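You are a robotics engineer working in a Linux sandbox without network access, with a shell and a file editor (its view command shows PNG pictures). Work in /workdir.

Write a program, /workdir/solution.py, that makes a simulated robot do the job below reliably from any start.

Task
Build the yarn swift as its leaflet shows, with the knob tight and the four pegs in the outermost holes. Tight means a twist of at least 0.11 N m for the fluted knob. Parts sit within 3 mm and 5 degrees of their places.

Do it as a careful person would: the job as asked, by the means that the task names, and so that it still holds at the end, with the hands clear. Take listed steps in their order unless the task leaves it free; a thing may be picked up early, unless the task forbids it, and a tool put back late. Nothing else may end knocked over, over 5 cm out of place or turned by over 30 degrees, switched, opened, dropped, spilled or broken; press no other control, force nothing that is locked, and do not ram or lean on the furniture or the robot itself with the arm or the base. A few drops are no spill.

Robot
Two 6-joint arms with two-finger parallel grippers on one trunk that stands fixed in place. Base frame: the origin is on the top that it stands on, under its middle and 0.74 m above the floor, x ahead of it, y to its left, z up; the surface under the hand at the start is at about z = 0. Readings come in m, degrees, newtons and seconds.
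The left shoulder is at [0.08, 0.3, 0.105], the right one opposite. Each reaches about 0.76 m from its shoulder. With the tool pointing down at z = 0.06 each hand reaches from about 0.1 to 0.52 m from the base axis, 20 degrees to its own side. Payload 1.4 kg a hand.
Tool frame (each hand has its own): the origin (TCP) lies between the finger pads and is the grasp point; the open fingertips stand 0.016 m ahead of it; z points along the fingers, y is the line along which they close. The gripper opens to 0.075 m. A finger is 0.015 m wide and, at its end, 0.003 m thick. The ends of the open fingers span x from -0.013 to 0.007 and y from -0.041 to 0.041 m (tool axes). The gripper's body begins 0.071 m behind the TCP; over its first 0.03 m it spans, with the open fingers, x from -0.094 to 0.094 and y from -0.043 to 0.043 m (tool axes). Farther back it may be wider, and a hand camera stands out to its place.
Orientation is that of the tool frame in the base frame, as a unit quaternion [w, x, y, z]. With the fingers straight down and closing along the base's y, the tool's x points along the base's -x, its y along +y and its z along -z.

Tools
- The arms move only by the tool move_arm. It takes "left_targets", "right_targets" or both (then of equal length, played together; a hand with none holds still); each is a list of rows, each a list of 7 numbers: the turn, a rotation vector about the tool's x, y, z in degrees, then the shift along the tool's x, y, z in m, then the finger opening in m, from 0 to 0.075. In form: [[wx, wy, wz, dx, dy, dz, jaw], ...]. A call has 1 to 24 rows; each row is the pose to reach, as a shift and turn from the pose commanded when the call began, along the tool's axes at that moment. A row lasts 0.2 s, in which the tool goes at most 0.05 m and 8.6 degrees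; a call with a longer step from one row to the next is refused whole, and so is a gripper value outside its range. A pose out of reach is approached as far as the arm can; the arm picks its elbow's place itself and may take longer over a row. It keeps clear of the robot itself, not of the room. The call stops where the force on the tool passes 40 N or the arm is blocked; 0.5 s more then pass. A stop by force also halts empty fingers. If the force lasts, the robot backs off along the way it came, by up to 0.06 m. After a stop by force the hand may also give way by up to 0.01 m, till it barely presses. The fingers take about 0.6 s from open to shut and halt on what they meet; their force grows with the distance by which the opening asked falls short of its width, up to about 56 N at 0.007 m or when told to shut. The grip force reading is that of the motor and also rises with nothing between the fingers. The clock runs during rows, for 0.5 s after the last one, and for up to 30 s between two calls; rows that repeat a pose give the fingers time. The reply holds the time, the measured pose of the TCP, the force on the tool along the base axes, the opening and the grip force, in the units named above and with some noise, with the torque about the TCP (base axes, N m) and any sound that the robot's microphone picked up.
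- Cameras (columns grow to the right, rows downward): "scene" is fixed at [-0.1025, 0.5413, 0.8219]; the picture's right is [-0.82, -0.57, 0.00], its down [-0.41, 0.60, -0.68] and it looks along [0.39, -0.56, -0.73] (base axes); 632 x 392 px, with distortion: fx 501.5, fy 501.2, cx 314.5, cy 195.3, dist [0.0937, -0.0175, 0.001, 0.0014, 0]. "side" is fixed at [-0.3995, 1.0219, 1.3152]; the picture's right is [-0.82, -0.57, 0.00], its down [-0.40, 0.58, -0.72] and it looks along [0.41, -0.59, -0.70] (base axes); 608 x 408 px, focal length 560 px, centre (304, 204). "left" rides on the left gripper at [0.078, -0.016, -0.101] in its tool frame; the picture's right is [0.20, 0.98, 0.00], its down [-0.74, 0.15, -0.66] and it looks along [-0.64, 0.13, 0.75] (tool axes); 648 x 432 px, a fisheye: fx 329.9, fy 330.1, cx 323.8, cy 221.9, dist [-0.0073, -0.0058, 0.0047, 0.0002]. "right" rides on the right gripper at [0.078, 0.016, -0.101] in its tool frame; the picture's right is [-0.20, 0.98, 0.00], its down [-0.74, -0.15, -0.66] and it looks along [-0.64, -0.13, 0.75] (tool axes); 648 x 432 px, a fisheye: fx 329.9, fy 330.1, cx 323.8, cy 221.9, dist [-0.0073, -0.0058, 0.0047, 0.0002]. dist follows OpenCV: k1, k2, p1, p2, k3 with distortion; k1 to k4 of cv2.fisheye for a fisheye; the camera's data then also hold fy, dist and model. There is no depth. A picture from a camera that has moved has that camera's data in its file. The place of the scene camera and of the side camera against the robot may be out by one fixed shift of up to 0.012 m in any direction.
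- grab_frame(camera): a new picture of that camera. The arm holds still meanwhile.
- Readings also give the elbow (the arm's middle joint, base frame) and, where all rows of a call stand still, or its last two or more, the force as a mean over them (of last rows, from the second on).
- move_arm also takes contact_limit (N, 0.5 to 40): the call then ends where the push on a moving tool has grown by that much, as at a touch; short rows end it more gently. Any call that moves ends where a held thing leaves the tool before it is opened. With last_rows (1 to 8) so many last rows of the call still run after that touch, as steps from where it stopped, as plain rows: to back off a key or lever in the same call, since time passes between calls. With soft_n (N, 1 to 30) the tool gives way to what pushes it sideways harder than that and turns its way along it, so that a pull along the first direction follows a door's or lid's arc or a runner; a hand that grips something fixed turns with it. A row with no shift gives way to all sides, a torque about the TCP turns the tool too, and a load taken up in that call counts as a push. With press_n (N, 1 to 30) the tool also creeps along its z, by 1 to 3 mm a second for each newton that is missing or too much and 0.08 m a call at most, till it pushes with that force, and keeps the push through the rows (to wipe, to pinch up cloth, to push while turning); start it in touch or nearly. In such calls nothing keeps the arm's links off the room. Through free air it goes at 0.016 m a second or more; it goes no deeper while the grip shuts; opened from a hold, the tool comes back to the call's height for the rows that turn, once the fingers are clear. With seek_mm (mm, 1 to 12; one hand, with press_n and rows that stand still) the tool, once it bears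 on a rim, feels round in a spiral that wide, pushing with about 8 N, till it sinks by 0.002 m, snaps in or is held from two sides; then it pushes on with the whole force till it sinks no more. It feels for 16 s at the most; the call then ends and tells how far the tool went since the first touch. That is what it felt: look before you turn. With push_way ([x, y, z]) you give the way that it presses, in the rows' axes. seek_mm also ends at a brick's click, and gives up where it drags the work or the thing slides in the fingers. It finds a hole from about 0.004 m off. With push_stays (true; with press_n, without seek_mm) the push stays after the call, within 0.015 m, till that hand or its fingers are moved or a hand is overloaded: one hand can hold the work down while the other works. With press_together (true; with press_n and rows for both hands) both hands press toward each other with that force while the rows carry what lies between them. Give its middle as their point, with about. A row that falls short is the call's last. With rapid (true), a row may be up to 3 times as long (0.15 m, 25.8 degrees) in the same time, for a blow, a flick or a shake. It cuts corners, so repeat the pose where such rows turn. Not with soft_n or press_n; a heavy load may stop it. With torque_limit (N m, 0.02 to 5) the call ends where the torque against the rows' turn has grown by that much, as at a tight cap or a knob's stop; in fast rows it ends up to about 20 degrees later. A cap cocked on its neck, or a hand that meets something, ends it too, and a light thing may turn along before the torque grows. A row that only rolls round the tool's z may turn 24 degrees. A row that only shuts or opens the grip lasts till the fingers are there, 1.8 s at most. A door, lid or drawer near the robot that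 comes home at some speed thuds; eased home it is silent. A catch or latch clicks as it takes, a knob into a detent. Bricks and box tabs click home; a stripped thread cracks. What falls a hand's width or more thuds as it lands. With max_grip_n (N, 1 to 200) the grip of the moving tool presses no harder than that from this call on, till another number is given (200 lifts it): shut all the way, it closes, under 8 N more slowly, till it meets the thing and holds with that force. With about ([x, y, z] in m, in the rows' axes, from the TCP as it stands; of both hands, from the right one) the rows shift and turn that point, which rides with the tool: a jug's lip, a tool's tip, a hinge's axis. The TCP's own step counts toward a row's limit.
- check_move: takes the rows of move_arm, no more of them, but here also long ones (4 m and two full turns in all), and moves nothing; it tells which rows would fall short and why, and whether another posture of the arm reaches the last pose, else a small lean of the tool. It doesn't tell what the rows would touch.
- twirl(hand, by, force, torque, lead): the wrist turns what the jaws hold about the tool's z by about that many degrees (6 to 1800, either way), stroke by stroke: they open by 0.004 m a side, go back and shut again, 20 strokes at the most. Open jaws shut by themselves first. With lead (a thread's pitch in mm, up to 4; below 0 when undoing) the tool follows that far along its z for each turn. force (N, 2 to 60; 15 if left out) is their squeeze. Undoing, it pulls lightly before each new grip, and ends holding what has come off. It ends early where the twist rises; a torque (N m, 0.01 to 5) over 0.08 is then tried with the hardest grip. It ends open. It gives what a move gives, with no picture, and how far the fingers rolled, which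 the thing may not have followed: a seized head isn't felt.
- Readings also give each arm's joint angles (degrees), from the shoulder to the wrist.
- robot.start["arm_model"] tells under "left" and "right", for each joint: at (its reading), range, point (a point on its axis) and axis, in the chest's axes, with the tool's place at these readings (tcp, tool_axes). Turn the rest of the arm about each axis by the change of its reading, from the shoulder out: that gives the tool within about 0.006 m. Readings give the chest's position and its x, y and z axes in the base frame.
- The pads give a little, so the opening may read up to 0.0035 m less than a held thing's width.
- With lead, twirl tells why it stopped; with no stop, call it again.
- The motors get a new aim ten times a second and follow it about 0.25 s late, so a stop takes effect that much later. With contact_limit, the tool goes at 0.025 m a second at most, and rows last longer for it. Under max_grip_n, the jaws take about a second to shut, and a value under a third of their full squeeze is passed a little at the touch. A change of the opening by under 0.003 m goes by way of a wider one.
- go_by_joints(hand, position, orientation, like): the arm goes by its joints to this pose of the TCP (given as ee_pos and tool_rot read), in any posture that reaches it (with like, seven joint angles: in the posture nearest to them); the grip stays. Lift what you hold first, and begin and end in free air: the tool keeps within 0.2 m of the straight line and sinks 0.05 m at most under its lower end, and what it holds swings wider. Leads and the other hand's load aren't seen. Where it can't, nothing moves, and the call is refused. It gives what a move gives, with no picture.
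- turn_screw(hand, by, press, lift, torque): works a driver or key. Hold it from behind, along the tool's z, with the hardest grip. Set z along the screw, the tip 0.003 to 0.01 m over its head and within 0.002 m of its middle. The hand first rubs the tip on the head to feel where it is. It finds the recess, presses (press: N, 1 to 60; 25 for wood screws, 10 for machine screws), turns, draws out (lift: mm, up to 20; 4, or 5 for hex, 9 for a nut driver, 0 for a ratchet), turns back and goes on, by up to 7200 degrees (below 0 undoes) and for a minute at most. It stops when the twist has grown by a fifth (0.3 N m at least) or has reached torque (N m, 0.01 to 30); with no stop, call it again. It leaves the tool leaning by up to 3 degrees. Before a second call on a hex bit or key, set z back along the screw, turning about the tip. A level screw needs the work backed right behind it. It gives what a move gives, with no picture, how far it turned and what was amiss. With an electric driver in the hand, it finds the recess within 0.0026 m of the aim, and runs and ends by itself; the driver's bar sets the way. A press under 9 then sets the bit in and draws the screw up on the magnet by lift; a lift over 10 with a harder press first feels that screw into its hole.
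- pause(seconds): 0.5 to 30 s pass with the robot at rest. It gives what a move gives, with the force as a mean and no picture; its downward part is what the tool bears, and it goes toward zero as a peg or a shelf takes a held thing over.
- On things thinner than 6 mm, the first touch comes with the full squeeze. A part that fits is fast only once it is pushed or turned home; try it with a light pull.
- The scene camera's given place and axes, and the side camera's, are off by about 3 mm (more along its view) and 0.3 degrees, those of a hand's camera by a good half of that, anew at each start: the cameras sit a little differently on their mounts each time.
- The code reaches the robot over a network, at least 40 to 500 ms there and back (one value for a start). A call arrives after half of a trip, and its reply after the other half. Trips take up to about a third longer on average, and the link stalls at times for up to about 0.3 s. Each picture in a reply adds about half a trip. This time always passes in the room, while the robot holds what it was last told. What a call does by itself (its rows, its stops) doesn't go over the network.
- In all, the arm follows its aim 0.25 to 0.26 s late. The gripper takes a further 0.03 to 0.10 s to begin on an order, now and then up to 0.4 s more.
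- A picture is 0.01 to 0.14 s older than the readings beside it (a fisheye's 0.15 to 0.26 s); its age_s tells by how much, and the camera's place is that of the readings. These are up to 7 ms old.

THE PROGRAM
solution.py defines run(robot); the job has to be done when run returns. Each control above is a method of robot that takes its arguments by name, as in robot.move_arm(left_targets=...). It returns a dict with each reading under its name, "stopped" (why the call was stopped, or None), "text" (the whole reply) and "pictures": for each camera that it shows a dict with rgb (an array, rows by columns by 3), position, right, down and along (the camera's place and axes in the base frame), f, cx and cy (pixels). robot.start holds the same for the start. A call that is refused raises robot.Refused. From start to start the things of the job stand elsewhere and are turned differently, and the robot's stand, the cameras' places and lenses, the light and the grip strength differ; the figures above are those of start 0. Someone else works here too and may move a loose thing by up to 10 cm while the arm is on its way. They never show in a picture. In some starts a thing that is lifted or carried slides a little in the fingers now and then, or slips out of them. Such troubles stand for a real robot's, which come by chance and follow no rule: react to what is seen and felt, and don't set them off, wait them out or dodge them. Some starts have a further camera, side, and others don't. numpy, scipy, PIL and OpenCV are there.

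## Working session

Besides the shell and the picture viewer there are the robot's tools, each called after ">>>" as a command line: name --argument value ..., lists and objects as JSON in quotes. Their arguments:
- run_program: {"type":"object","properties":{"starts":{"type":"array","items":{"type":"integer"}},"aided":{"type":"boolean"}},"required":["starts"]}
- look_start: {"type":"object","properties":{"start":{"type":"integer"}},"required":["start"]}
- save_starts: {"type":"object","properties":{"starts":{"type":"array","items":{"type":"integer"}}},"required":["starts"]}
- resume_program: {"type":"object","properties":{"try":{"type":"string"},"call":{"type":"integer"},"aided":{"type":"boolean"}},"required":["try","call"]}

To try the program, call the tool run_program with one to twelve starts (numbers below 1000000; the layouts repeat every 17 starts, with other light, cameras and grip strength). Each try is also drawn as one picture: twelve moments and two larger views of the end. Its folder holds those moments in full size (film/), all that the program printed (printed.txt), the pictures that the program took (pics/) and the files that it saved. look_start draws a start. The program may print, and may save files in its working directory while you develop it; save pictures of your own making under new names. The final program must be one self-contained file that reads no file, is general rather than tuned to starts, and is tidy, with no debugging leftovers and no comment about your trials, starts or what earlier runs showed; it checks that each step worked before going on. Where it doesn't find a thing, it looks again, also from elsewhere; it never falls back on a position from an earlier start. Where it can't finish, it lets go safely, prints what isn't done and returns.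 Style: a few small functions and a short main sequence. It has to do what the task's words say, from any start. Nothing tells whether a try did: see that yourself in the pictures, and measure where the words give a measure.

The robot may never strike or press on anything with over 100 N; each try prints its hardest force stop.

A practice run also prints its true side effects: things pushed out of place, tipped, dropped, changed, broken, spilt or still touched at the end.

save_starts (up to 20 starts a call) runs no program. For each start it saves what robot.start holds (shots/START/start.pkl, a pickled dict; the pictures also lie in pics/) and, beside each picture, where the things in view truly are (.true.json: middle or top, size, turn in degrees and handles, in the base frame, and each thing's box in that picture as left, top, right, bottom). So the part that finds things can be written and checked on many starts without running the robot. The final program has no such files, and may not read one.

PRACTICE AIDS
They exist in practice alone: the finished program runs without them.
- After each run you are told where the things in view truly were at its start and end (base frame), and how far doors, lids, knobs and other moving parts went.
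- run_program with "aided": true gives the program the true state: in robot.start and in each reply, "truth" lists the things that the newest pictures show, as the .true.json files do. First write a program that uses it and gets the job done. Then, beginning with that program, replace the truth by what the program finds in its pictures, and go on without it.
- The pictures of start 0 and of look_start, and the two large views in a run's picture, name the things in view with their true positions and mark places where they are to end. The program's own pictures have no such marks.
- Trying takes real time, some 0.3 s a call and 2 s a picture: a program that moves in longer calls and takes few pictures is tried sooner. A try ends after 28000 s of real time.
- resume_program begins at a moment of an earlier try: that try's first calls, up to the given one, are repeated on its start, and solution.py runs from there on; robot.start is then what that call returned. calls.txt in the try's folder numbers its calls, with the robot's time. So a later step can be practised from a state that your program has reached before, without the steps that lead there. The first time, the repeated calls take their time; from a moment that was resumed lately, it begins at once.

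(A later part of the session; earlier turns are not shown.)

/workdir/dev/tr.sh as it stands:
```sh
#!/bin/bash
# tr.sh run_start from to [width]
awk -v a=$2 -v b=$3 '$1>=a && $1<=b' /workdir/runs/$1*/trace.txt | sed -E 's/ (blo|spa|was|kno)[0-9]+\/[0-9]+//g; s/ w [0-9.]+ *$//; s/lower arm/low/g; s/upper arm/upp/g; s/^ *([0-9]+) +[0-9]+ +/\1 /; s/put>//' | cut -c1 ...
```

View /tmp/s.png

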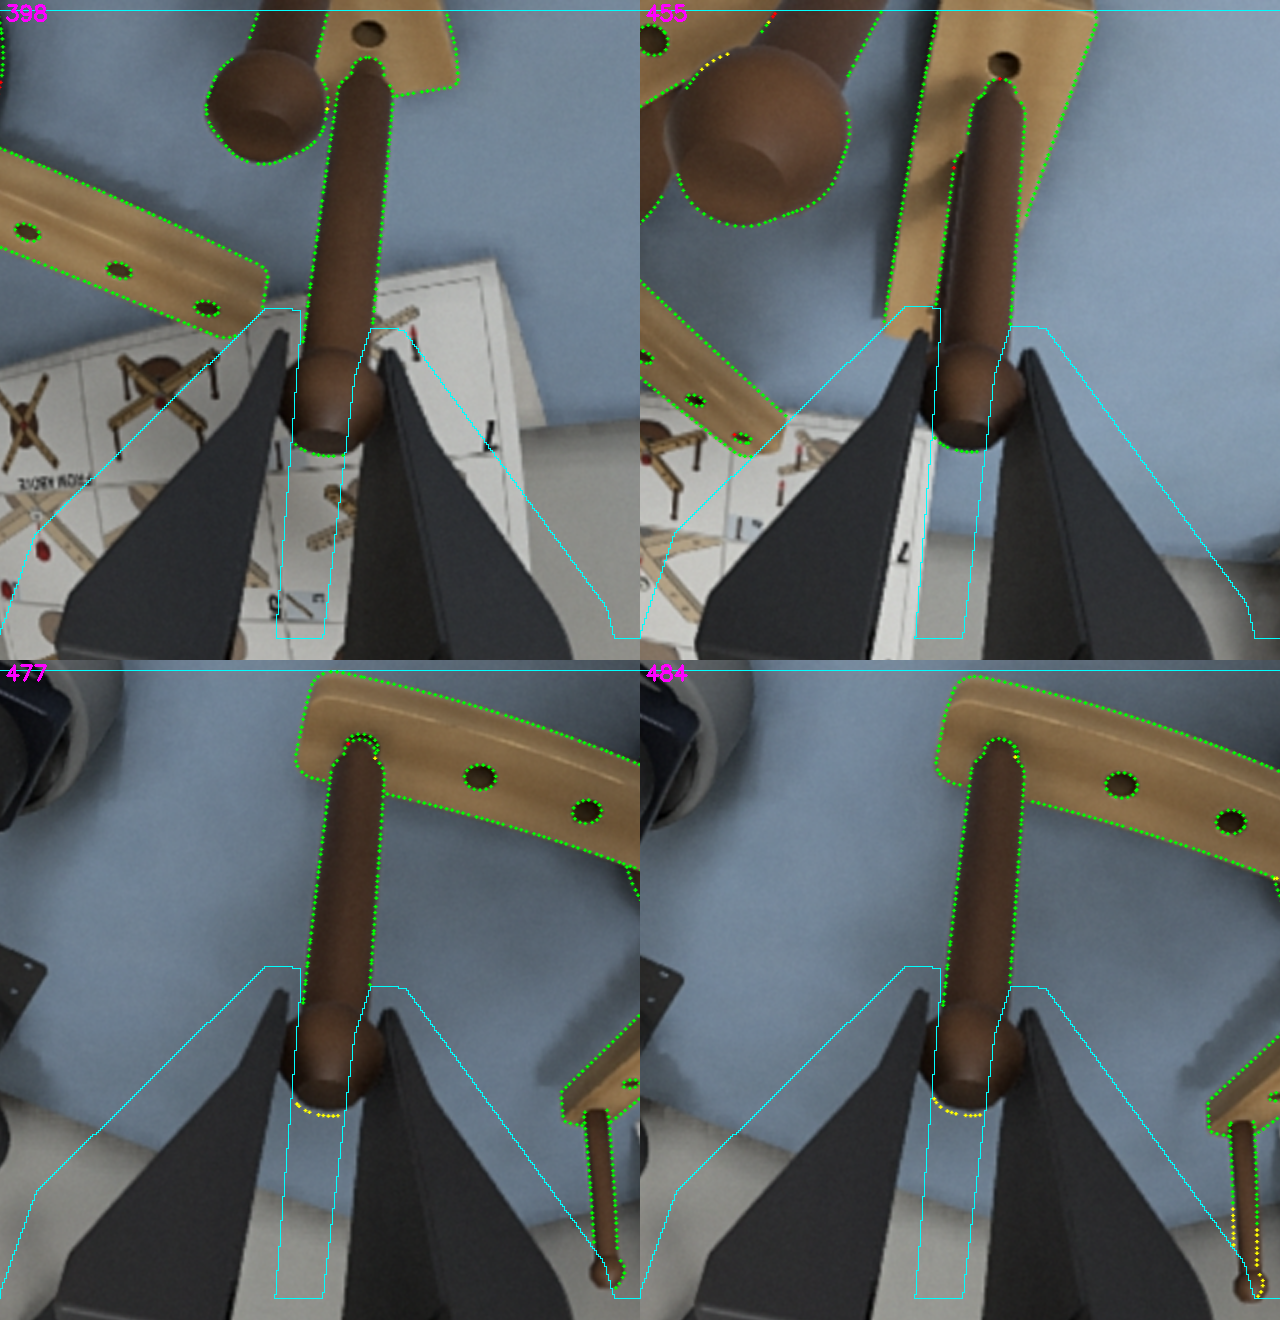

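```bash
cd /workdir/dev; ./tr.sh 020_start35 84 135 200 | cut -c1-200; echo; ./tr.sh 020_start43 146 206 200 | grep -v "align>settle"
```

```text
84 r pick>settle 3 tcp [340.2 -22.6 16.5] lag [0.1 -0.2 -0.3 0.6 -0.3 0.3] miss [0.3 0.7 -1.3]
85 r pick>set_jaw 3 tcp [339.1 -22.9 16.5] lag [-0.0 -0.2 -0.2 0.2 -0.1 0.1] miss [-1.0 -0.1 -0.5]
86 r pick>settle 6 tcp [338.6 -22.7 61.8] lag [-0.1 -1.1 -0.3 0.5 -0.1 -0.0] miss [-1.3 0.4 -6.3]
87 LOOK pick foo56/37 low*86/84 peg84/40 peg90/58 guess 0 0.97 inhand [34.0 0.4 9.9] low err [-0.4 -1.1 0.4] tilt 0.8/1 yaw -0.2
87 === PUT low right [373.7 -359.0 48.2] posture [-6.82 0.34 0.06 42.60 9.90 -0.11]
88 r travel 19 tcp [446.5 -295.3 107.3] lag [0.3 -0.6 -0.4 0.1 0.3 0.1] miss [-2.1 -2.7 -4.1]
89 r travel 18 tcp [435.0 -376.2 146.1] lag [0.1 -0.4 -0.8 0.5 0.1 -0.1] miss [-1.7 -0.5 -4.2]
90 r travel 18 tcp [397.1 -339.9 121.6] lag [0.0 -0.2 -0.5 0.3 0.1 -0.2] miss [-1.8 -0.1 -1.3]
91 LOOK align foo100/40 low*85/84 upp100/53 peg100/34 peg98/47 guess 45 0.84 inhand [34.0 0.4 13.5] off [-1.0 2.2 54.3] low err [-0.4 -2.0 0.6] tilt 3.3/4 yaw 0.1 foot err [0.0 -0.7 0.3] tilt 0.2/0
92 r align>settle 4 tcp [397.4 -341.0 109.7] lag [0.5 -0.1 -0.7 0.4 -0.7 0.3] miss [-2.0 -1.1 -1.6]
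93 r align>settle 3 tcp [399.1 -339.1 110.3] lag [0.2 -0.2 -0.7 0.6 -0.5 0.3] miss [-0.2 0.8 -1.1]
94 LOOK align foo100/40 low*88/84 upp100/53 peg100/25 peg100/40 guess 0 0.98 inhand [34.0 0.3 13.7] off [0.2 0.3 44.5] low err [-1.0 -1.1 0.9] tilt 0.2/0 yaw 0.2 foot err [-0.0 -0.4 0.4] tilt 0.2/0
95 r lower 4 tcp [398.9 -339.2 98.7] lag [0.3 -0.1 -0.6 0.4 -0.5 0.1] miss [-0.5 0.3 0.1]
96 LOOK lower foo99/40 low*89/84 upp100/53 peg100/19 peg98/40 guess 0 0.99 inhand [33.9 0.3 13.6] off [0.2 0.2 33.6] low err [-0.8 -1.2 1.1] tilt 0.3/0 yaw 0.2 foot err [-0.0 -0.5 0.5] tilt 0.2/0
97 r lower 4 tcp [399.1 -338.6 95.2] lag [-0.0 0.4 0.6 -0.9 -0.1 0.2] miss [-0.3 1.2 8.4]
97 !!! the low does not go down; trying again
98 r recover>rise 6 tcp [399.5 -336.8 130.9] lag [0.0 -0.2 -0.7 0.7 -0.4 0.1] miss [0.2 1.8 -1.0]
98 === PUT low right [373.0 -358.5 48.5] posture [-6.68 0.34 0.07 42.74 6.04 0.26]
99 r travel 3 tcp [400.1 -337.8 123.7] lag [-0.1 0.1 -0.8 0.9 -0.2 -0.0] miss [0.8 2.0 0.2]
100 LOOK align foo100/40 low*85/84 upp100/53 peg100/35 peg100/46 guess 0 0.96 inhand [33.9 0.3 13.7] off [3.1 1.6 58.0] low err [-0.5 -1.7 0.5] tilt 0.3/0 yaw 0.3 foot err [-0.3 -0.8 0.5] tilt 0.2/0
101 r align>settle 4 tcp [399.7 -338.4 110.9] lag [-0.1 -0.0 -0.8 0.8 -0.2 0.1] miss [0.5 1.9 -0.7]
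102 r align>settle 3 tcp [399.4 -340.0 110.6] lag [-0.0 -0.1 -0.9 0.9 -0.1 -0.0] miss [0.3 0.1 -1.1]
103 LOOK align foo100/40 low*89/84 upp100/53 peg100/26 peg100/40 guess 0 0.99 inhand [34.0 0.3 13.7] off [0.2 -0.0 44.9] low err [-0.7 -1.7 0.5] tilt 0.3/0 yaw -0.2 foot err [-0.1 -0.7 0.5] tilt 0.2/0
104 r lower 4 tcp [400.4 -340.1 98.5] lag [-0.0 -0.2 -0.6 0.9 -0.1 -0.0] miss [1.0 0.1 -0.1]
105 LOOK lower foo100/40 low*85/84 upp100/53 peg100/16 peg100/40 guess 0 0.96 inhand [33.9 0.3 13.6] off [0.5 -1.2 32.7] low err [-0.7 -1.3 0.3] tilt 0.3/0 yaw -0.4 foot err [-0.0 -0.6 0.6] tilt 0.2/0
106 r lower 4 tcp [400.3 -340.6 95.3] lag [0.0 0.4 0.5 -0.4 0.0 -0.1] miss [0.9 -0.6 8.4]
106 !!! the low does not go down; trying again
107 r recover>rise 6 tcp [400.1 -340.8 134.2] lag [0.1 -0.1 -0.6 0.5 -0.3 0.2] miss [-0.4 -0.2 0.6]
107 === PUT low right [373.0 -358.6 48.6] posture [-6.72 0.34 0.07 42.64 5.99 0.39]
108 r travel 3 tcp [400.3 -340.2 125.4] lag [0.1 -0.3 0.0 0.2 -0.2 -0.1] miss [0.9 -0.2 1.7]
109 LOOK align foo100/40 low*85/84 upp100/53 peg100/36 peg100/47 guess 0 0.95 inhand [34.0 0.3 13.7] off [0.8 -0.5 59.6] low err [-0.9 -1.6 0.2] tilt 0.2/0 yaw -0.4 foot err [-0.1 -0.6 0.6] tilt 0.2/0
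110 r align>settle 4 tcp [399.1 -339.9 110.9] lag [0.1 -0.4 -0.5 0.5 -0.2 -0.2] miss [-0.2 0.0 -0.9]
111 LOOK align foo100/40 low*86/84 upp100/53 peg100/28 peg100/40 guess 0 0.96 inhand [34.0 0.3 13.7] off [0.1 0.1 45.1] low err [-1.0 -1.5 0.8] tilt 0.6/1 yaw -0.4 foot err [-0.2 -0.6 0.6] tilt 0.2/0
112 r lower 4 tcp [399.4 -340.1 97.8] lag [0.1 -0.3 -0.6 0.7 -0.3 -0.0] miss [0.3 -0.4 -1.1]
113 LOOK lower foo100/40 low*87/84 upp100/53 peg100/18 peg100/40 guess 0 0.98 inhand [33.8 0.2 13.6] off [0.6 -0.3 31.8] low err [-0.2 -1.6 0.5] tilt 0.4/0 yaw -0.0 foot err [-0.1 -0.7 0.7] tilt 0.2/0
114 r lower 4 tcp [399.7 -340.1 94.6] lag [0.1 0.1 0.8 -0.7 -0.2 -0.2] miss [0.6 -0.2 7.6]
114 !!! the low does not go down; trying again
115 r recover>rise 6 tcp [400.9 -340.8 134.8] lag [0.2 -0.3 -0.2 0.4 -0.3 0.4] miss [1.1 -0.6 1.1]
115 === PUT low right [372.9 -358.7 48.7] posture [-6.72 0.34 0.07 42.98 6.03 0.48]
116 r travel 3 tcp [400.8 -340.4 124.8] lag [0.1 -0.5 0.1 0.3 -0.2 -0.0] miss [1.7 -0.5 1.1]
117 LOOK align foo100/40 low*86/84 upp100/53 peg100/36 peg100/47 guess 0 0.96 inhand [33.9 0.2 13.7] off [1.3 -1.3 58.9] low err [-1.2 -2.0 0.6] tilt 0.2/0 yaw 0.1 foot err [-0.3 -0.7 0.7] tilt 0.2/0
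118 r align>settle 4 tcp [400.1 -339.9 112.1] lag [0.1 -0.5 -0.1 0.4 -0.4 0.0] miss [1.2 -0.1 0.3]
119 r align>settle 3 tcp [399.6 -339.6 111.7] lag [0.2 -0.8 0.3 0.1 -0.5 -0.1] miss [0.7 0.1 -0.2]
120 LOOK align foo100/40 low*84/84 upp100/53 peg100/30 peg100/40 guess 0 0.95 inhand [33.9 0.2 13.7] off [0.6 -0.3 45.8] low err [-0.3 -1.6 0.5] tilt 0.6/1 yaw 0.3 foot err [-0.3 -0.6 0.7] tilt 0.2/0
121 r lower 4 tcp [398.9 -339.4 97.4] lag [0.1 -0.7 -0.3 0.4 -0.5 0.1] miss [-0.2 0.4 -1.6]
122 LOOK lower foo100/40 low*88/84 upp100/53 peg100/20 peg100/40 guess 0 0.99 inhand [33.9 0.2 13.6] off [-0.0 0.1 31.5] low err [-1.2 -1.5 0.2] tilt 0.6/1 yaw 0.3 foot err [-0.4 -0.5 0.7] tilt 0.2/0
123 r lower 4 tcp [398.3 -339.2 86.1] lag [0.1 -0.5 -0.4 0.5 -0.3 0.0] miss [-0.5 0.4 -1.1]
124 r lower 4 tcp [398.4 -339.4 75.7] lag [0.1 -0.2 -0.5 0.6 -0.3 0.1] miss [-0.5 0.2 0.2]
125 r lower 4 tcp [398.4 -339.5 65.5] lag [0.1 -0.0 -0.4 0.4 -0.4 0.2] miss [-0.5 0.1 1.6]
126 r put 3 tcp [397.9 -339.3 65.5] lag [0.1 -0.2 -0.6 0.6 -0.4 0.1] miss [-0.9 0.2 -0.3]
127 r set_jaw 3 tcp [398.0 -339.6 66.2] lag [0.0 -0.2 -0.4 0.4 -0.1 0.0] miss [-0.8 0.0 0.4]
128 r rise 7 tcp [396.9 -339.9 120.2] lag [0.1 -0.1 -0.8 0.5 -0.1 0.1] miss [-1.2 -0.3 -4.2]
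129 LOOK check_seat foo100/40 low85/84 upp100/53 peg100/36 peg100/47 low err [-1.0 -1.0 -0.4] tilt 0.9/0 yaw -0.5 foot err [-0.6 -0.4 0.8] tilt 0.2/0
129 === PICK upp right [225.5 -531.7 -0.5] posture [-49.62 0.30 0.02 48.49 -0.11 -0.36]
130 r pick>travel 10 tcp [255.5 -529.8 66.1] lag [-0.0 0.5 -1.0 0.3 -0.2 -0.0] miss [-2.0 2.8 -1.6]
131 LOOK pick foo96/40 low89/142 upp100/89 upp err [-1.1 -0.0 -0.4] tilt 0.4/0 yaw -0.1
132 r pick>settle 4 tcp [258.5 -532.4 43.0] lag [-0.1 0.1 -0.0 0.0 -0.1 -0.2] miss [0.6 0.3 0.6]
133 LOOK pick foo78/32 low86/152 upp99/87 upp err [-1.3 0.1 -0.4] tilt 0.4/0 yaw -0.1
134 r pick>settle 4 tcp [257.8 -532.4 17.6] lag [-0.0 0.2 -0.2 0.2 0.0 -0.2] miss [0.2 0.2 0.3]
135 r pick>set_jaw 3 tcp [256.8 -532.0 16.4] lag [0.0 0.2 -0.5 0.4 0.0 -0.1] miss [-0.8 0.6 -0.9]

147 LOOK align foo100/39 low99/108 upp*93/103 peg93/16 guess 0 1.02 inhand [36.6 -0.2 5.1] off [-1.9 0.3 44.6] upp err [1.4 -1.3 -0.9] tilt 2.0/2 yaw -0.2 low err [2.3 -2.6 -1.5] tilt 1.7/0 yaw -0.1
149 LOOK align foo100/38 low99/108 upp*94/103 peg100/15 guess 0 1.04 inhand [36.6 -0.2 5.1] off [-2.0 0.2 44.6] upp err [1.5 -1.2 -0.9] tilt 2.0/2 yaw -0.2 low err [2.3 -2.7 -1.6] tilt 1.7/0 yaw -0.1
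150 l lower 4 tcp [368.7 186.5 99.5] lag [-0.0 -0.1 -0.2 -0.4 0.1 -0.1] miss [0.5 -0.3 1.8]
151 LOOK lower foo97/40 low99/101 upp*93/103 peg100/11 guess 0 1.05 inhand [36.7 -0.2 5.0] off [-2.3 -0.6 34.5] upp err [1.5 -1.5 -1.0] tilt 2.0/2 yaw -0.2 low err [2.4 -2.8 -1.5] tilt 1.7/0 yaw -0.2
152 l lower 4 tcp [369.1 186.3 86.4] lag [-0.0 -0.1 -0.0 -0.6 0.0 -0.0] miss [0.9 -0.2 2.7]
153 l lower 5 tcp [369.8 186.2 84.1] lag [0.1 1.1 1.2 -2.0 -0.3 0.4] miss [1.6 -0.2 14.4]
153 !!! the upp does not go down; trying again
154 l recover>rise 7 tcp [371.4 186.5 131.4] lag [-0.2 -0.9 -0.1 -0.4 0.1 -0.1] miss [1.5 0.4 -1.6]
154 === PUT upp left [349.6 212.9 46.5] posture [-20.20 0.33 0.06 -34.81 21.54 -0.06]
155 l travel 3 tcp [369.4 186.8 123.9] lag [-0.1 -0.3 -0.1 -0.4 0.1 0.0] miss [1.2 0.2 1.3]
156 LOOK align foo97/36 low99/109 upp*90/103 peg100/23 guess 45 0.89 inhand [36.8 -0.2 3.4] off [-2.3 -0.8 60.5] upp err [1.6 -1.9 -0.0] tilt 0.1/0 yaw -0.2 low err [2.5 -2.8 -1.5] tilt 1.8/0 yaw -0.0
158 LOOK align foo100/38 low99/105 upp*92/103 peg78/14 guess 0 1.02 inhand [36.8 -0.2 3.4] off [-2.3 -0.7 45.5] upp err [1.7 -2.0 -1.1] tilt 1.3/1 yaw -0.2 low err [2.5 -2.6 -1.6] tilt 1.8/0 yaw -0.0
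160 LOOK align foo97/39 low99/105 upp*93/103 peg100/14 guess 0 1.04 inhand [36.8 -0.2 3.4] off [-2.6 -1.1 45.1] upp err [1.1 -1.3 -0.4] tilt 1.5/1 yaw -0.2 low err [2.5 -2.8 -1.6] tilt 1.7/0 yaw -0.1
162 LOOK align foo97/38 low99/105 upp*93/103 peg92/14 guess 0 1.03 inhand [36.7 -0.2 3.4] off [-2.6 -1.1 45.1] upp err [1.9 -1.4 -0.4] tilt 1.5/1 yaw -0.2 low err [2.3 -2.9 -1.6] tilt 1.8/0 yaw -0.0
164 LOOK align foo97/38 low99/105 upp*93/103 peg100/14 guess 0 1.04 inhand [36.8 -0.2 3.4] off [-2.6 -1.1 45.1] upp err [0.9 -1.3 -0.5] tilt 1.5/1 yaw -0.2 low err [2.4 -2.9 -1.6] tilt 1.8/0 yaw -0.0
165 l lower 4 tcp [369.6 187.1 98.9] lag [-0.1 -0.5 0.2 -0.8 -0.0 -0.2] miss [1.3 0.6 1.8]
166 LOOK lower foo100/39 low98/95 upp*95/103 peg100/9 guess 0 1.05 inhand [36.8 -0.2 3.4] off [-2.7 -1.2 34.8] upp err [1.5 -1.4 -0.8] tilt 1.7/2 yaw -0.1 low err [2.6 -2.8 -1.6] tilt 1.8/0 yaw -0.1
167 l lower 4 tcp [369.5 186.9 85.4] lag [0.0 -0.2 -0.0 -0.6 -0.3 -0.0] miss [0.9 0.4 2.2]
168 l lower 4 tcp [369.9 186.6 83.3] lag [0.0 1.0 1.3 -2.2 -0.2 0.2] miss [1.4 0.1 14.1]
168 !!! the upp does not go down; trying again
169 l recover>rise 7 tcp [370.6 187.4 129.9] lag [-0.2 -0.7 -0.5 -0.3 0.0 -0.2] miss [0.5 0.8 -2.7]
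169 === PUT upp left [349.8 212.9 46.4] posture [-20.19 0.33 0.06 -34.80 23.52 0.07]
170 l travel 3 tcp [369.8 187.2 123.7] lag [-0.0 -0.4 0.0 -0.6 -0.2 -0.1] miss [1.3 0.7 1.5]
171 LOOK align foo96/31 low99/106 upp*89/100 peg95/22 guess 45 0.87 inhand [36.9 -0.2 1.6] off [-1.6 -2.0 61.1] upp err [1.0 -2.2 -0.6] tilt 0.9/1 yaw -0.1 low err [2.4 -3.1 -1.7] tilt 1.7/0 yaw -0.1
173 LOOK align foo100/35 low99/101 upp*92/100 peg100/10 guess 0 1.02 inhand [36.8 -0.2 1.6] off [-2.9 0.4 45.1] upp err [1.1 -1.5 -0.4] tilt 1.6/1 yaw -0.2 low err [2.5 -3.1 -1.6] tilt 1.8/0 yaw -0.1
175 LOOK align foo97/35 low99/101 upp*92/100 peg100/11 guess 0 1.02 inhand [36.8 -0.2 1.7] off [-2.8 0.3 45.1] upp err [1.2 -1.2 -0.4] tilt 1.6/2 yaw -0.2 low err [2.6 -2.9 -1.6] tilt 1.8/0 yaw -0.1
177 LOOK align foo97/35 low99/101 upp*93/100 peg100/11 guess 0 1.03 inhand [36.7 -0.2 1.7] off [-2.9 0.3 45.1] upp err [1.2 -2.3 -0.4] tilt 1.6/2 yaw -0.3 low err [2.6 -2.9 -1.6] tilt 1.8/0 yaw -0.2
179 LOOK align foo97/35 low99/101 upp*93/100 peg100/11 guess 0 1.03 inhand [36.7 -0.2 1.7] off [-2.9 0.2 45.1] upp err [1.3 -2.2 -0.4] tilt 1.6/2 yaw -0.3 low err [2.6 -2.9 -1.6] tilt 1.8/0 yaw -0.2
180 l lower 4 tcp [369.2 185.7 98.1] lag [0.2 -0.0 -0.5 -0.1 -0.2 0.1] miss [0.5 -0.8 1.2]
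181 LOOK lower foo97/38 low99/93 upp*94/100 peg100/6 guess 0 1.04 inhand [36.7 -0.2 1.8] off [-3.4 -0.4 34.0] upp err [1.1 -1.6 -0.4] tilt 2.0/2 yaw -0.2 low err [2.6 -2.9 -1.5] tilt 1.9/0 yaw -0.2
182 l lower 4 tcp [370.2 185.5 96.9] lag [0.2 1.0 1.1 -1.6 -0.3 0.1] miss [1.9 -0.9 13.7]
182 !!! the upp does not go down; trying again
183 l recover>rise 6 tcp [370.1 185.4 130.8] lag [-0.1 -0.6 -0.4 -0.4 0.3 -0.1] miss [-0.2 -0.1 -1.4]
183 === PUT upp left [280.0 -40.0 0.0] posture [-55.09 0.43 0.02 25.22 23.95 -0.11]
184 l travel 16 tcp [309.7 -56.4 53.8] lag [-0.2 -0.2 -0.3 -0.3 0.2 -0.0] miss [1.0 -0.3 1.2]
185 LOOK put foo33/12 upp*83/100 guess 0 0.93 inhand [36.8 -0.2 1.5] off [-1.3 -1.2 37.4] upp err [-0.2 -2.6 0.4] tilt 0.2/0 yaw -0.8
186 l lower 6 tcp [309.2 -56.7 28.4] lag [-0.2 -0.2 -0.3 -0.4 0.3 0.1] miss [0.6 -0.3 1.0]
187 l lower 4 tcp [308.9 -57.6 19.1] lag [-0.0 -0.2 -0.1 -0.5 0.2 0.1] miss [0.3 -1.3 1.7]
188 l lower 4 tcp [309.8 -57.7 16.4] lag [-0.1 0.2 1.0 -2.0 0.2 0.1] miss [1.2 -1.4 8.9]
189 l put 3 tcp [309.6 -57.8 16.7] lag [-0.1 -0.4 -0.3 -0.1 0.3 -0.0] miss [0.9 -1.6 0.2]
190 l set_jaw 3 tcp [310.5 -58.8 18.8] lag [-0.0 -0.4 0.2 -0.3 -0.0 0.0] miss [1.9 -2.6 2.3]
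191 l rise 5 tcp [311.1 -58.5 51.6] lag [-0.1 -0.5 0.1 -0.0 0.1 -0.0] miss [0.6 0.4 -3.2]
192 LOOK check_seat foo0/5 upp96/99 upp err [1.0 -2.7 0.0] tilt 0.0/0 yaw 0.2
192 === PICK upp left [282.0 -41.7 0.0] posture [-55.07 0.44 0.02 25.22 10.00 0.00]
193 l pick>travel 5 tcp [309.4 -56.6 68.6] lag [-0.1 0.4 -0.6 0.2 0.1 0.0] miss [-0.5 1.4 0.5]
194 LOOK pick foo78/40 upp100/97 upp err [1.4 -3.2 -0.0] tilt 0.0/0 yaw 0.4
195 l pick>settle 4 tcp [312.1 -58.1 45.5] lag [-0.2 0.4 -0.0 0.2 0.0 -0.1] miss [1.6 -0.1 2.5]
196 LOOK pick foo70/24 upp99/102 upp err [1.3 -3.1 -0.1] tilt 0.0/0 yaw 0.3
197 l pick>settle 5 tcp [311.3 -58.1 20.4] lag [-0.1 0.2 0.3 -0.2 0.0 -0.0] miss [1.1 -0.2 2.5]
198 l pick>settle 3 tcp [310.4 -57.9 18.9] lag [-0.1 0.2 0.2 -0.2 -0.0 0.0] miss [0.3 -0.0 0.9]
199 l pick>set_jaw 3 tcp [310.3 -57.8 18.8] lag [-0.1 0.4 -0.1 0.1 -0.0 0.0] miss [0.2 0.1 0.8]
200 l pick>settle 6 tcp [309.1 -55.7 56.9] lag [-0.1 -0.3 -1.7 1.2 -0.0 0.0] miss [-1.2 2.0 -10.9]
201 l pick>settle 3 tcp [311.1 -58.4 68.6] lag [-0.2 -0.6 -0.2 0.2 0.0 -0.0] miss [1.0 -0.5 0.6]
202 LOOK pick foo84/40 upp*91/90 guess 0 1.01 inhand [36.3 -0.1 12.2] upp err [0.2 -2.5 0.1] tilt 0.4/0 yaw -0.8
202 === PUT upp left [351.0 215.7 46.5] posture [-19.74 0.33 0.07 -35.46 12.18 -0.18]
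203 l travel 16 tcp [370.8 187.6 127.5] lag [-0.1 -0.6 0.2 -0.2 0.1 -0.1] miss [1.3 -0.8 3.5]
204 LOOK align foo100/40 low99/115 upp*92/85 peg100/40 peg56/16 guess 45 0.90 inhand [36.6 -0.2 15.8] off [-2.9 -3.6 57.4] upp err [1.3 -1.4 -0.1] tilt 5.1/5 yaw -0.5 low err [1.9 -2.9 -1.5] tilt 1.5/
```

```bash
cd /workdir/dev; for s in 37 38 40 49; do echo == $s; ./tr.sh 020_start$s 30 260 200 | grep -E "^[0-9]+ [lr] (lower|put) |LOOK lower|!!!|PUT" | sed -E 's/ (foo|low|upp|peg)[0-9]+\/[0-9]+//g; s/inhand \[[^]]*\]//; s/lag \[[^]]*\] //; s/posture.*//; s/guess [0-9]+ [0-9.]+//' | cut -c1-110 | head -70; done
```

```text
== 37
38 === PUT spacer right [345.7 14.3 26.2] 
45 r lower 4 tcp [345.4 14.9 98.9] miss [0.5 -0.6 -0.3]
46 LOOK lower spa*100/40   off [0.6 -0.0 54.2] spacer err [-1.5 1.0 -1.5] tilt 0.5/1 foot err [-1.3 0.9 0.3] t
47 r lower 4 tcp [345.0 14.9 85.4] miss [-0.0 -0.7 0.4]
48 r lower 4 tcp [345.5 14.5 73.9] miss [0.5 -1.1 3.2]
49 r lower 5 tcp [344.9 15.3 61.5] miss [-0.2 -0.3 5.1]
49 !!! the spacer does not go down; trying again
50 === PUT spacer right [344.6 14.9 26.3] 
56 r lower 4 tcp [345.3 14.8 98.5] miss [0.4 -0.9 -0.7]
57 LOOK lower spa*100/40   off [0.7 -0.4 54.5] spacer err [-1.6 1.8 -1.3] tilt 0.4/1 foot err [-1.4 1.0 0.3] t
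58 r lower 4 tcp [345.2 14.8 85.1] miss [0.4 -0.9 0.2]
59 r lower 4 tcp [345.5 14.6 73.0] miss [0.7 -1.1 2.3]
60 r lower 5 tcp [345.2 14.8 58.8] miss [0.4 -0.9 2.4]
61 r lower 5 tcp [345.4 14.8 44.8] miss [0.6 -0.9 2.7]
62 r put 3 tcp [345.0 14.8 44.8] miss [0.1 -0.9 0.7]
78 === PUT foot right [359.1 -0.3 0.0] 
81 r lower 5 tcp [359.3 -1.0 76.4] miss [0.1 -0.5 -8.3]
82 r lower 4 tcp [358.6 -0.2 75.2] miss [-0.4 0.1 3.8]
83 r put 3 tcp [358.6 -0.2 75.3] miss [-0.4 0.2 2.1]
100 === PUT low left [358.3 0.7 48.0] 
106 l lower 4 tcp [382.3 -20.0 99.0] miss [-0.1 0.1 -0.1]
107 LOOK lower low*85/102   off [-0.6 -0.0 32.9] low err [-3.4 1.3 -0.0] tilt 0.5/1 yaw 0.1 foot err [-3.0 0.6
108 l lower 4 tcp [382.0 -20.4 94.8] miss [-0.1 -0.1 7.2]
108 !!! the low does not go down; trying again
109 === PUT low left [357.0 0.6 48.1] 
114 l lower 4 tcp [381.6 -19.9 97.1] miss [-0.9 0.4 -1.7]
115 LOOK lower low*83/102   off [0.7 0.2 31.1] low err [-3.6 1.8 -0.7] tilt 0.4/1 yaw 0.3 foot err [-3.0 0.4 0
116 l lower 4 tcp [381.3 -19.9 87.1] miss [-1.1 0.8 -0.1]
117 l lower 4 tcp [381.7 -19.8 75.4] miss [-0.7 0.9 -0.1]
118 l lower 4 tcp [381.8 -19.7 65.3] miss [-0.5 1.0 1.4]
119 l put 3 tcp [381.8 -19.7 65.4] miss [-0.5 0.9 -0.4]
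133 === PUT upp right [358.0 1.3 47.3] 
141 r lower 4 tcp [379.5 23.7 97.3] miss [-0.7 -1.3 -0.7]
142 LOOK lower upp*95/102   off [-0.1 -0.5 32.7] upp err [-2.6 -0.2 -0.5] tilt 0.9/1 yaw -0.0 low err [-1.5 0.
143 r lower 4 tcp [380.5 24.6 86.3] miss [0.3 -0.6 2.4]
144 r lower 4 tcp [380.6 24.9 84.1] miss [0.5 -0.5 14.1]
144 !!! the upp does not go down; trying again
145 === PUT upp right [358.7 -0.1 46.8] 
158 r lower 4 tcp [380.0 24.7 99.7] miss [-0.4 -0.7 2.2]
159 LOOK lower upp*91/100   off [1.2 0.2 35.2] upp err [-2.5 0.0 -0.2] tilt 1.6/2 yaw -0.3 low err [-1.4 0.7 -
160 r lower 4 tcp [379.3 24.0 85.6] miss [-0.9 -1.4 2.1]
161 r lower 5 tcp [379.2 24.6 75.8] miss [-0.9 -0.8 6.3]
161 !!! the upp does not go down; trying again
162 === PUT upp right [358.8 -0.1 46.6] 
174 r lower 4 tcp [380.0 25.0 96.6] miss [-0.4 -0.4 -0.7]
175 LOOK lower upp*91/100   off [1.0 0.6 32.2] upp err [-2.5 0.3 -0.2] tilt 1.5/2 yaw -0.1 low err [-1.1 0.8 
176 r lower 4 tcp [379.0 24.4 82.0] miss [-1.5 -0.9 -1.3]
177 r lower 4 tcp [379.5 24.5 70.0] miss [-1.1 -0.8 0.7]
178 r lower 4 tcp [379.4 25.0 64.2] miss [-1.1 -0.4 8.9]
179 r put 3 tcp [379.3 24.2 64.6] miss [-1.2 -1.1 0.3]
191 === PUT washer right [358.6 0.6 68.2] 
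197 r lower 4 tcp [358.7 1.1 99.1] miss [-0.9 -0.8 1.5]
198 LOOK lower was*85/47   off [0.2 -0.7 14.5] washer err [-2.5 0.1 -0.3] tilt 0.7/0 foot err [-1.8 0
199 r lower 4 tcp [357.8 1.0 84.1] miss [-1.7 -1.0 1.8]
200 r put 3 tcp [357.9 0.8 84.6] miss [-1.7 -1.1 0.3]
214 === PUT knob left [358.2 0.6 85.3] 
220 l lower 4 tcp [356.8 0.8 103.9] miss [0.6 -0.3 -0.5]
221 LOOK lower kno*91/46   off [0.8 -0.8 -2.6] knob err [-0.7 -0.5 -2.3] tilt 0.3/0 foot err [-1.6 0.2 0.3] ti
222 l put 3 tcp [356.8 0.9 103.8] miss [0.5 -0.4 -2.8]
== 38
39 === PUT spacer left [300.1 185.9 26.2] 
45 l lower 4 tcp [298.3 185.8 99.8] miss [0.3 -0.7 1.1]
46 LOOK lower spa*100/40   off [-0.1 -0.8 55.8] spacer err [2.3 -1.1 0.2] tilt 0.2/1 foot err [2.4 -0.4 0.4] t
47 l lower 4 tcp [298.3 186.7 85.8] miss [0.4 0.2 1.3]
48 l lower 4 tcp [298.5 186.7 72.7] miss [0.6 0.1 2.4]
49 l lower 4 tcp [298.2 186.4 55.7] miss [0.2 -0.1 -0.3]
50 l lower 4 tcp [298.7 186.3 44.0] miss [0.8 -0.2 2.2]
51 l put 3 tcp [298.5 186.4 44.2] miss [0.6 -0.1 0.4]
65 === PUT low left [298.6 185.5 48.6] 
73 l lower 4 tcp [314.7 158.2 98.3] miss [0.4 -0.9 -0.1]
74 LOOK lower low*88/84   off [-0.5 0.7 32.8] low err [1.3 0.0 0.5] tilt 0.2/1 yaw 0.3 foot err [1.6 -0.3 0.7]
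75 l lower 4 tcp [314.7 158.5 87.7] miss [0.4 -0.4 1.0]
76 l lower 4 tcp [314.7 159.2 75.3] miss [0.4 0.3 0.3]
77 l lower 4 tcp [314.8 159.1 65.7] miss [0.6 0.2 2.3]
78 l put 3 tcp [314.7 158.9 65.8] miss [0.5 0.0 0.5]
92 === PUT upp left [298.5 186.0 48.2] 
99 l lower 4 tcp [326.0 202.5 99.2] miss [-0.4 0.4 0.7]
100 LOOK lower upp*97/103   off [-1.4 -0.9 33.6] upp err [1.5 -0.5 0.1] tilt 1.3/2 yaw -0.3 low err [2.3 0.4 -
101 l lower 4 tcp [325.8 202.7 86.7] miss [-0.3 0.8 2.3]
102 l lower 4 tcp [326.5 202.6 82.3] miss [0.6 0.6 11.8]
102 !!! the upp does not go down; trying again
103 === PUT upp left [299.6 186.5 47.5] 
111 l lower 4 tcp [327.2 201.9 98.8] miss [1.4 -0.0 1.4]
112 LOOK lower upp*91/98   off [-1.9 0.9 34.5] upp err [1.5 -1.1 -0.4] tilt 1.5/2 yaw -0.1 low err [2.1 0.2 -0
113 l lower 4 tcp [326.3 201.7 84.4] miss [0.5 -0.2 1.1]
114 l lower 4 tcp [325.8 201.9 75.4] miss [0.0 0.1 6.1]
114 !!! the upp does not go down; trying again
115 === PUT upp left [299.3 186.3 47.1] 
127 l lower 4 tcp [325.3 201.6 96.8] miss [-0.1 -0.0 -0.2]
128 LOOK lower upp*93/98   off [-1.0 0.3 33.2] upp err [1.0 -1.1 -0.1] tilt 1.4/2 yaw -0.1 low err [1.8 0.2 -1
129 l lower 4 tcp [325.4 201.6 83.9] miss [-0.1 -0.1 1.0]
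130 l lower 4 tcp [325.8 201.8 74.9] miss [0.4 0.0 5.9]
130 !!! the upp does not go down; trying again
131 === PUT upp left [299.0 186.4 46.7] 
140 l lower 4 tcp [325.5 201.3 97.1] miss [-0.1 -0.4 0.5]
141 LOOK lower upp*92/98   off [-0.8 0.8 33.5] upp err [1.0 -0.5 -1.1] tilt 1.3/2 yaw -0.2 low err [1.7 -0.6 -
142 l lower 4 tcp [325.7 201.5 84.3] miss [0.3 -0.3 1.6]
143 l lower 4 tcp [326.2 200.9 78.8] miss [0.9 -0.9 10.1]
143 !!! the upp does not go down; trying again
144 === PUT upp left [280.0 -40.0 0.0] 
147 l lower 6 tcp [306.0 -55.2 23.5] miss [-0.8 0.5 -3.2]
148 l lower 4 tcp [306.3 -56.5 17.5] miss [-0.5 -0.8 0.9]
149 l lower 4 tcp [306.9 -56.9 16.1] miss [0.2 -1.2 9.4]
150 l put 3 tcp [306.8 -56.7 16.5] miss [-0.0 -1.0 0.8]
163 === PUT upp left [300.2 187.1 46.5] 
171 l lower 4 tcp [327.4 203.4 100.6] miss [0.6 0.2 1.5]
172 LOOK lower upp*94/85   off [-1.5 0.1 34.7] upp err [1.9 0.0 0.3] tilt 1.3/2 yaw 0.1 low err [3.0 -0.2 -1.4
173 l lower 4 tcp [327.3 203.3 86.9] miss [0.4 0.2 1.9]
174 l lower 4 tcp [327.0 203.0 77.3] miss [0.2 -0.2 6.4]
174 !!! the upp does not go down; trying again
175 === PUT upp left [299.1 187.0 46.6] 
184 l lower 4 tcp [326.1 202.8 99.6] miss [-0.4 0.1 0.8]
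185 LOOK lower upp*96/85   off [-0.4 -0.2 33.7] upp err [1.5 -0.4 0.3] tilt 1.0/2 yaw 0.2 low err [2.7 -0.4 -1
186 l lower 4 tcp [325.7 202.0 85.5] miss [-0.9 -0.9 0.7]
187 l lower 4 tcp [326.3 202.0 77.5] miss [-0.2 -0.9 6.7]
187 !!! the upp does not go down; trying again
188 === PUT upp left [298.8 186.7 46.6] 
194 l lower 4 tcp [326.7 202.9 99.1] miss [0.2 -0.3 0.5]
195 LOOK lower upp*95/89   off [-0.5 0.4 33.3] upp err [2.0 -0.6 -0.1] tilt 1.0/2 yaw -0.2 low err [2.8 -0.1 -
196 l lower 4 tcp [326.9 202.6 86.8] miss [0.3 -0.6 2.3]
197 l lower 4 tcp [327.3 201.8 82.2] miss [0.8 -1.4 11.6]
197 !!! the upp does not go down; trying again
198 === PUT upp left [298.9 187.0 46.5] 
204 l lower 4 tcp [325.7 202.5 98.0] miss [-0.9 -0.3 -0.5]
205 LOOK lower upp*94/95   off [-0.8 -0.5 32.6] upp err [1.6 0.1 -0.9] tilt 1.3/2 yaw -0.3 low err [1.7 -0.3 -
206 l lower 4 tcp [324.6 202.8 85.9] miss [-1.7 0.3 1.4]
207 l lower 4 tcp [325.3 202.2 71.6] miss [-1.0 -0.3 1.1]
208 l lower 4 tcp [325.8 202.2 66.2] miss [-0.4 -0.4 9.8]
209 l put 3 tcp [325.3 201.7 67.0] miss [-0.9 -1.0 1.5]
223 === PUT washer left [298.5 187.4 68.7] 
== 40
37 === PUT spacer left [401.9 28.4 26.3] 
44 l lower 4 tcp [400.6 30.0 102.4] miss [0.3 -0.7 1.0]
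45 LOOK lower spa*94/40   off [0.3 -1.3 56.0] spacer err [-0.2 -0.7 -0.7] tilt 0.1/1 foot err [0.4 -0.3 0.4] t
46 l lower 4 tcp [400.4 31.3 91.6] miss [-0.1 0.4 4.3]
47 l lower 5 tcp [400.5 31.1 77.8] miss [0.0 0.3 4.7]
48 l lower 5 tcp [400.1 31.1 63.4] miss [-0.3 0.3 4.6]
49 l lower 5 tcp [400.5 31.0 50.1] miss [0.1 0.2 5.5]
50 l put 3 tcp [400.4 30.9 50.1] miss [-0.0 0.1 3.6]
69 === PUT foot right [370.1 0.6 0.0] 
72 r lower 5 tcp [370.6 0.8 77.2] miss [0.5 0.3 -6.3]
73 r lower 4 tcp [370.9 2.0 74.5] miss [0.9 1.4 3.8]
74 r put 3 tcp [370.9 2.1 74.5] miss [1.0 1.5 1.9]
88 === PUT low left [370.9 0.5 48.1] 
94 l lower 4 tcp [394.5 -22.7 100.0] miss [-0.2 -0.1 1.9]
95 LOOK lower low*82/100   off [-0.4 0.4 35.0] low err [-1.6 0.0 0.4] tilt 0.5/1 yaw -0.2 foot err [-0.6 -0.4 
96 l lower 4 tcp [394.6 -22.2 95.0] miss [0.1 0.3 8.3]
96 !!! the low does not go down; trying again
97 === PUT low left [371.4 0.6 48.3] 
103 l lower 4 tcp [394.8 -21.9 98.0] miss [-0.3 0.2 -0.0]
104 LOOK lower low*83/100   off [-0.2 0.9 33.5] low err [-1.1 0.1 1.0] tilt 0.5/0 yaw 0.2 foot err [-0.6 -0.1 
105 l lower 4 tcp [394.5 -22.2 95.2] miss [-0.4 -0.3 8.6]
105 !!! the low does not go down; trying again
106 === PUT low left [371.4 0.9 48.5] 
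111 l lower 4 tcp [394.7 -21.8 99.1] miss [-0.4 0.3 0.9]
112 LOOK lower low*84/100   off [-0.4 0.1 34.2] low err [-1.4 -0.3 0.8] tilt 0.5/1 yaw -0.7 foot err [-0.6 0.0
113 l lower 4 tcp [394.6 -22.1 95.5] miss [-0.2 -0.2 8.7]
113 !!! the low does not go down; trying again
114 === PUT low left [371.4 1.0 48.6] 
119 l lower 4 tcp [394.8 -21.9 98.5] miss [-0.5 -0.1 0.1]
120 LOOK lower low*82/100   off [-0.7 0.7 33.8] low err [-1.3 0.2 0.4] tilt 0.2/0 yaw -0.5 foot err [-0.4 0.1 
121 l lower 4 tcp [394.4 -21.4 87.7] miss [-0.7 0.3 1.0]
122 l lower 4 tcp [394.3 -21.3 76.8] miss [-0.8 0.4 1.8]
123 l lower 4 tcp [394.3 -21.2 66.3] miss [-0.9 0.5 2.9]
124 l put 3 tcp [394.5 -21.1 66.3] miss [-0.7 0.6 0.9]
140 === PUT upp right [371.5 1.0 47.5] 
147 r lower 4 tcp [391.3 24.8 97.2] miss [-0.1 0.4 -0.7]
148 LOOK lower upp*85/97   off [1.5 0.6 31.8] upp err [-2.5 -1.6 0.3] tilt 1.5/2 yaw -0.3 low err [-1.5 -0.5 -
149 r lower 4 tcp [390.8 24.5 85.8] miss [-0.6 0.5 1.8]
150 r lower 4 tcp [389.8 23.5 76.2] miss [-1.6 -0.6 6.1]
150 !!! the upp does not go down; trying again
151 === PUT upp right [370.7 0.8 47.4] 
162 r lower 4 tcp [391.8 24.9 99.6] miss [0.1 0.8 1.6]
163 LOOK lower upp*82/97   off [2.2 0.0 34.3] upp err [-1.9 -1.4 0.6] tilt 2.3/2 yaw -0.2 low err [-1.5 -0.2 -
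164 r lower 4 tcp [389.8 23.4 86.7] miss [-1.6 -0.8 2.8]
165 r lower 5 tcp [390.8 25.3 86.1] miss [-0.5 0.9 16.1]
165 !!! the upp does not go down; trying again
166 === PUT upp right [370.7 1.0 47.2] 
179 r lower 4 tcp [391.6 24.4 99.5] miss [0.1 0.0 1.8]
180 LOOK lower upp*80/97   off [1.5 -0.3 34.6] upp err [-2.0 -1.0 -0.3] tilt 2.0/2 yaw 0.4 low err [-1.4 -0.1 
181 r lower 4 tcp [392.1 24.3 86.3] miss [0.5 -0.0 2.7]
182 r lower 5 tcp [392.2 24.0 84.2] miss [0.6 -0.5 14.5]
182 !!! the upp does not go down; trying again
183 === PUT upp right [370.8 1.1 47.1] 
196 r lower 4 tcp [391.3 24.8 99.2] miss [-0.2 -0.0 2.1]
197 LOOK lower upp*79/96   off [1.4 0.0 34.8] upp err [-2.6 -1.0 -0.2] tilt 2.2/2 yaw 0.1 low err [-1.7 -0.2 -
198 r lower 4 tcp [390.3 24.6 91.5] miss [-1.2 -0.0 8.3]
198 !!! the upp does not go down; trying again
199 === PUT upp right [360.0 -320.0 0.0] 
202 r lower 6 tcp [388.9 -304.1 32.2] miss [1.3 0.4 4.8]
203 r lower 5 tcp [389.0 -304.4 21.5] miss [1.5 -0.1 4.3]
204 r lower 5 tcp [389.3 -305.4 16.8] miss [1.9 -1.1 9.6]
205 r put 4 tcp [388.8 -305.1 17.5] miss [1.4 -0.8 1.3]
218 === PUT upp right [371.9 4.0 47.3] 
224 r lower 4 tcp [391.9 24.1 98.4] miss [-0.2 -0.8 0.3]
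225 LOOK lower upp*95/104   off [-0.0 -0.6 33.0] upp err [-1.5 -0.1 0.1] tilt 1.0/1 yaw 0.3 low err [-1.5 -0.2
226 r lower 4 tcp [391.5 24.6 84.5] miss [-0.6 -0.4 0.4]
227 r lower 4 tcp [391.5 24.4 69.9] miss [-0.7 -0.5 -0.3]
228 r lower 4 tcp [391.9 24.1 65.4] miss [-0.3 -1.0 9.3]
229 r put 3 tcp [391.6 24.0 65.8] miss [-0.6 -1.0 0.7]
241 === PUT washer right [371.2 1.1 68.9] 
== 49
38 === PUT spacer left [181.1 147.6 26.2] 
44 l lower 4 tcp [180.3 148.4 98.9] miss [0.2 0.1 -0.2]
45 LOOK lower spa*100/40   off [0.8 0.5 54.8] spacer err [-4.0 2.8 -1.0] tilt 0.4/1 foot err [-3.8 2.4 0.3] ti
46 l lower 4 tcp [179.6 148.3 84.2] miss [-0.6 0.1 -0.6]
47 l lower 4 tcp [179.5 148.4 70.6] miss [-0.7 0.2 0.1]
48 l lower 4 tcp [179.6 148.2 56.4] miss [-0.6 -0.0 0.2]
49 l lower 4 tcp [179.5 148.0 44.0] miss [-0.7 -0.3 2.1]
50 l put 3 tcp [179.7 148.0 44.1] miss [-0.6 -0.2 0.3]
64 === PUT low left [180.8 148.2 48.2] 
71 l lower 4 tcp [211.9 149.0 97.8] miss [-0.6 0.8 0.7]
72 LOOK lower low*84/83   off [-0.4 0.8 33.7] low err [-5.2 4.0 1.1] tilt 0.3/1 yaw -0.2 foot err [-4.9 3.3 0.
73 l lower 4 tcp [211.7 148.9 86.7] miss [-0.4 0.8 1.3]
74 l lower 4 tcp [211.4 148.5 75.0] miss [-0.7 0.4 1.3]
75 l lower 4 tcp [211.1 148.7 64.6] miss [-0.9 0.6 2.5]
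76 l put 3 tcp [211.2 148.8 64.7] miss [-0.8 0.6 0.6]
90 === PUT upp right [179.7 149.0 48.1] 
100 r lower 4 tcp [180.8 113.0 97.9] miss [0.2 -0.3 1.2]
101 LOOK lower upp*92/95   off [-0.6 -0.1 34.4] upp err [-4.1 2.4 0.1] tilt 2.2/3 yaw 0.7 low err [-4.9 3.1
102 r lower 4 tcp [180.5 113.0 85.0] miss [0.5 -0.1 2.6]
103 r lower 5 tcp [179.6 113.6 83.1] miss [-0.3 0.3 14.9]
103 !!! the upp does not go down; trying again
104 === PUT upp right [180.1 148.5 47.7] 
111 r lower 4 tcp [179.6 113.4 98.0] miss [0.1 -0.1 1.8]
112 LOOK lower upp*92/96   off [-0.9 -0.4 34.8] upp err [-4.6 2.0 0.3] tilt 2.2/3 yaw 0.4 low err [-5.1 3.
113 r lower 4 tcp [179.4 113.6 85.0] miss [0.0 0.1 2.9]
114 r lower 5 tcp [179.3 113.7 82.9] miss [-0.1 -0.0 14.9]
114 !!! the upp does not go down; trying again
115 === PUT upp right [179.9 148.8 47.5] 
126 r lower 4 tcp [179.2 113.4 97.5] miss [-0.3 -0.2 1.4]
127 LOOK lower upp*91/96   off [-1.1 -1.3 34.3] upp err [-4.5 2.1 -0.4] tilt 1.8/3 yaw 0.4 low err [-5.1 3
128 r lower 4 tcp [177.8 114.2 84.1] miss [-1.6 0.9 2.1]
129 r lower 5 tcp [178.4 114.0 82.8] miss [-0.9 0.5 14.8]
129 !!! the upp does not go down; trying again
130 === PUT upp right [180.0 148.7 47.3] 
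142 r lower 4 tcp [179.4 114.5 96.2] miss [-0.1 1.1 0.2]
143 LOOK lower upp*93/96   off [-1.9 -0.5 33.4] upp err [-4.7 2.0 -0.4] tilt 2.2/3 yaw 0.1 low err [-5.0 3.
144 r lower 4 tcp [179.3 112.9 86.7] miss [-0.1 -0.5 4.7]
145 r lower 5 tcp [179.0 113.5 82.2] miss [-0.3 -0.2 14.4]
145 !!! the upp does not go down; trying again
146 === PUT upp right [400.0 -320.0 0.0] 
150 r lower 6 tcp [368.5 -318.9 30.2] miss [3.3 1.1 2.1]
151 r lower 4 tcp [368.5 -318.5 20.9] miss [3.3 1.4 2.8]
152 r lower 4 tcp [368.7 -319.0 18.1] miss [3.5 0.9 10.0]
153 r put 4 tcp [368.5 -318.6 18.7] miss [3.3 1.3 1.6]
166 === PUT upp right [179.9 148.6 47.2] 
173 r lower 4 tcp [180.8 179.7 94.4] miss [0.6 -0.7 -4.3]
174 LOOK lower upp*92/103   off [0.5 -0.4 29.0] upp err [-5.0 3.3 -1.1] tilt 0.6/1 yaw 0.5 low err [-5.5 4.3 -
175 r lower 4 tcp [180.8 180.1 82.4] miss [0.4 -0.3 -2.3]
176 r lower 4 tcp [180.6 180.5 68.9] miss [0.2 0.0 -1.7]
177 r lower 4 tcp [180.7 179.9 65.8] miss [0.5 -0.9 9.2]
178 r put 3 tcp [180.6 179.6 66.2] miss [0.3 -1.1 0.6]
191 === PUT washer left [180.0 148.3 68.4] 
196 l lower 4 tcp [181.7 147.5 98.1] miss [0.2 0.0 0.2]
197 LOOK lower was*92/48   off [0.6 0.5 13.6] washer err [-3.9 3.7 0.0] tilt 0.3/0 foot err [-3.6 2.1 0.4] til
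198 l lower 4 tcp [180.5 148.2 84.1] miss [-1.0 0.9 1.3]
199 l put 3 tcp [180.5 148.2 84.1] miss [-1.1 0.8 -0.7]
210 === PUT knob left [181.0 147.4 85.5] 
215 l lower 4 tcp [181.0 148.8 105.6] miss [0.3 -0.4 1.5]
216 LOOK lower kno*100/40   off [0.6 0.0 -0.6] knob err [-2.6 3.3 -3.1] tilt 0.3/1 foot err [-3.3 
217 l put 3 tcp [180.7 149.0 105.6] miss [0.1 -0.3 -0.6]
220 !!! the knob does not sit in its place; trying again
230 === PUT knob left [181.0 147.7 85.5] 
236 l lower 4 tcp [180.2 148.6 104.0] miss [-0.5 -0.6 -0.2]
237 LOOK lower kno*82/40   off [0.3 -0.5 -2.3] knob err [-2.0 2.3 -1.8] tilt 0.3/0 foot err [-3.4 2.7 0.5] til
238 l put 3 tcp [180.7 148.5 105.8] miss [-0.2 -1.2 -0.6]
```

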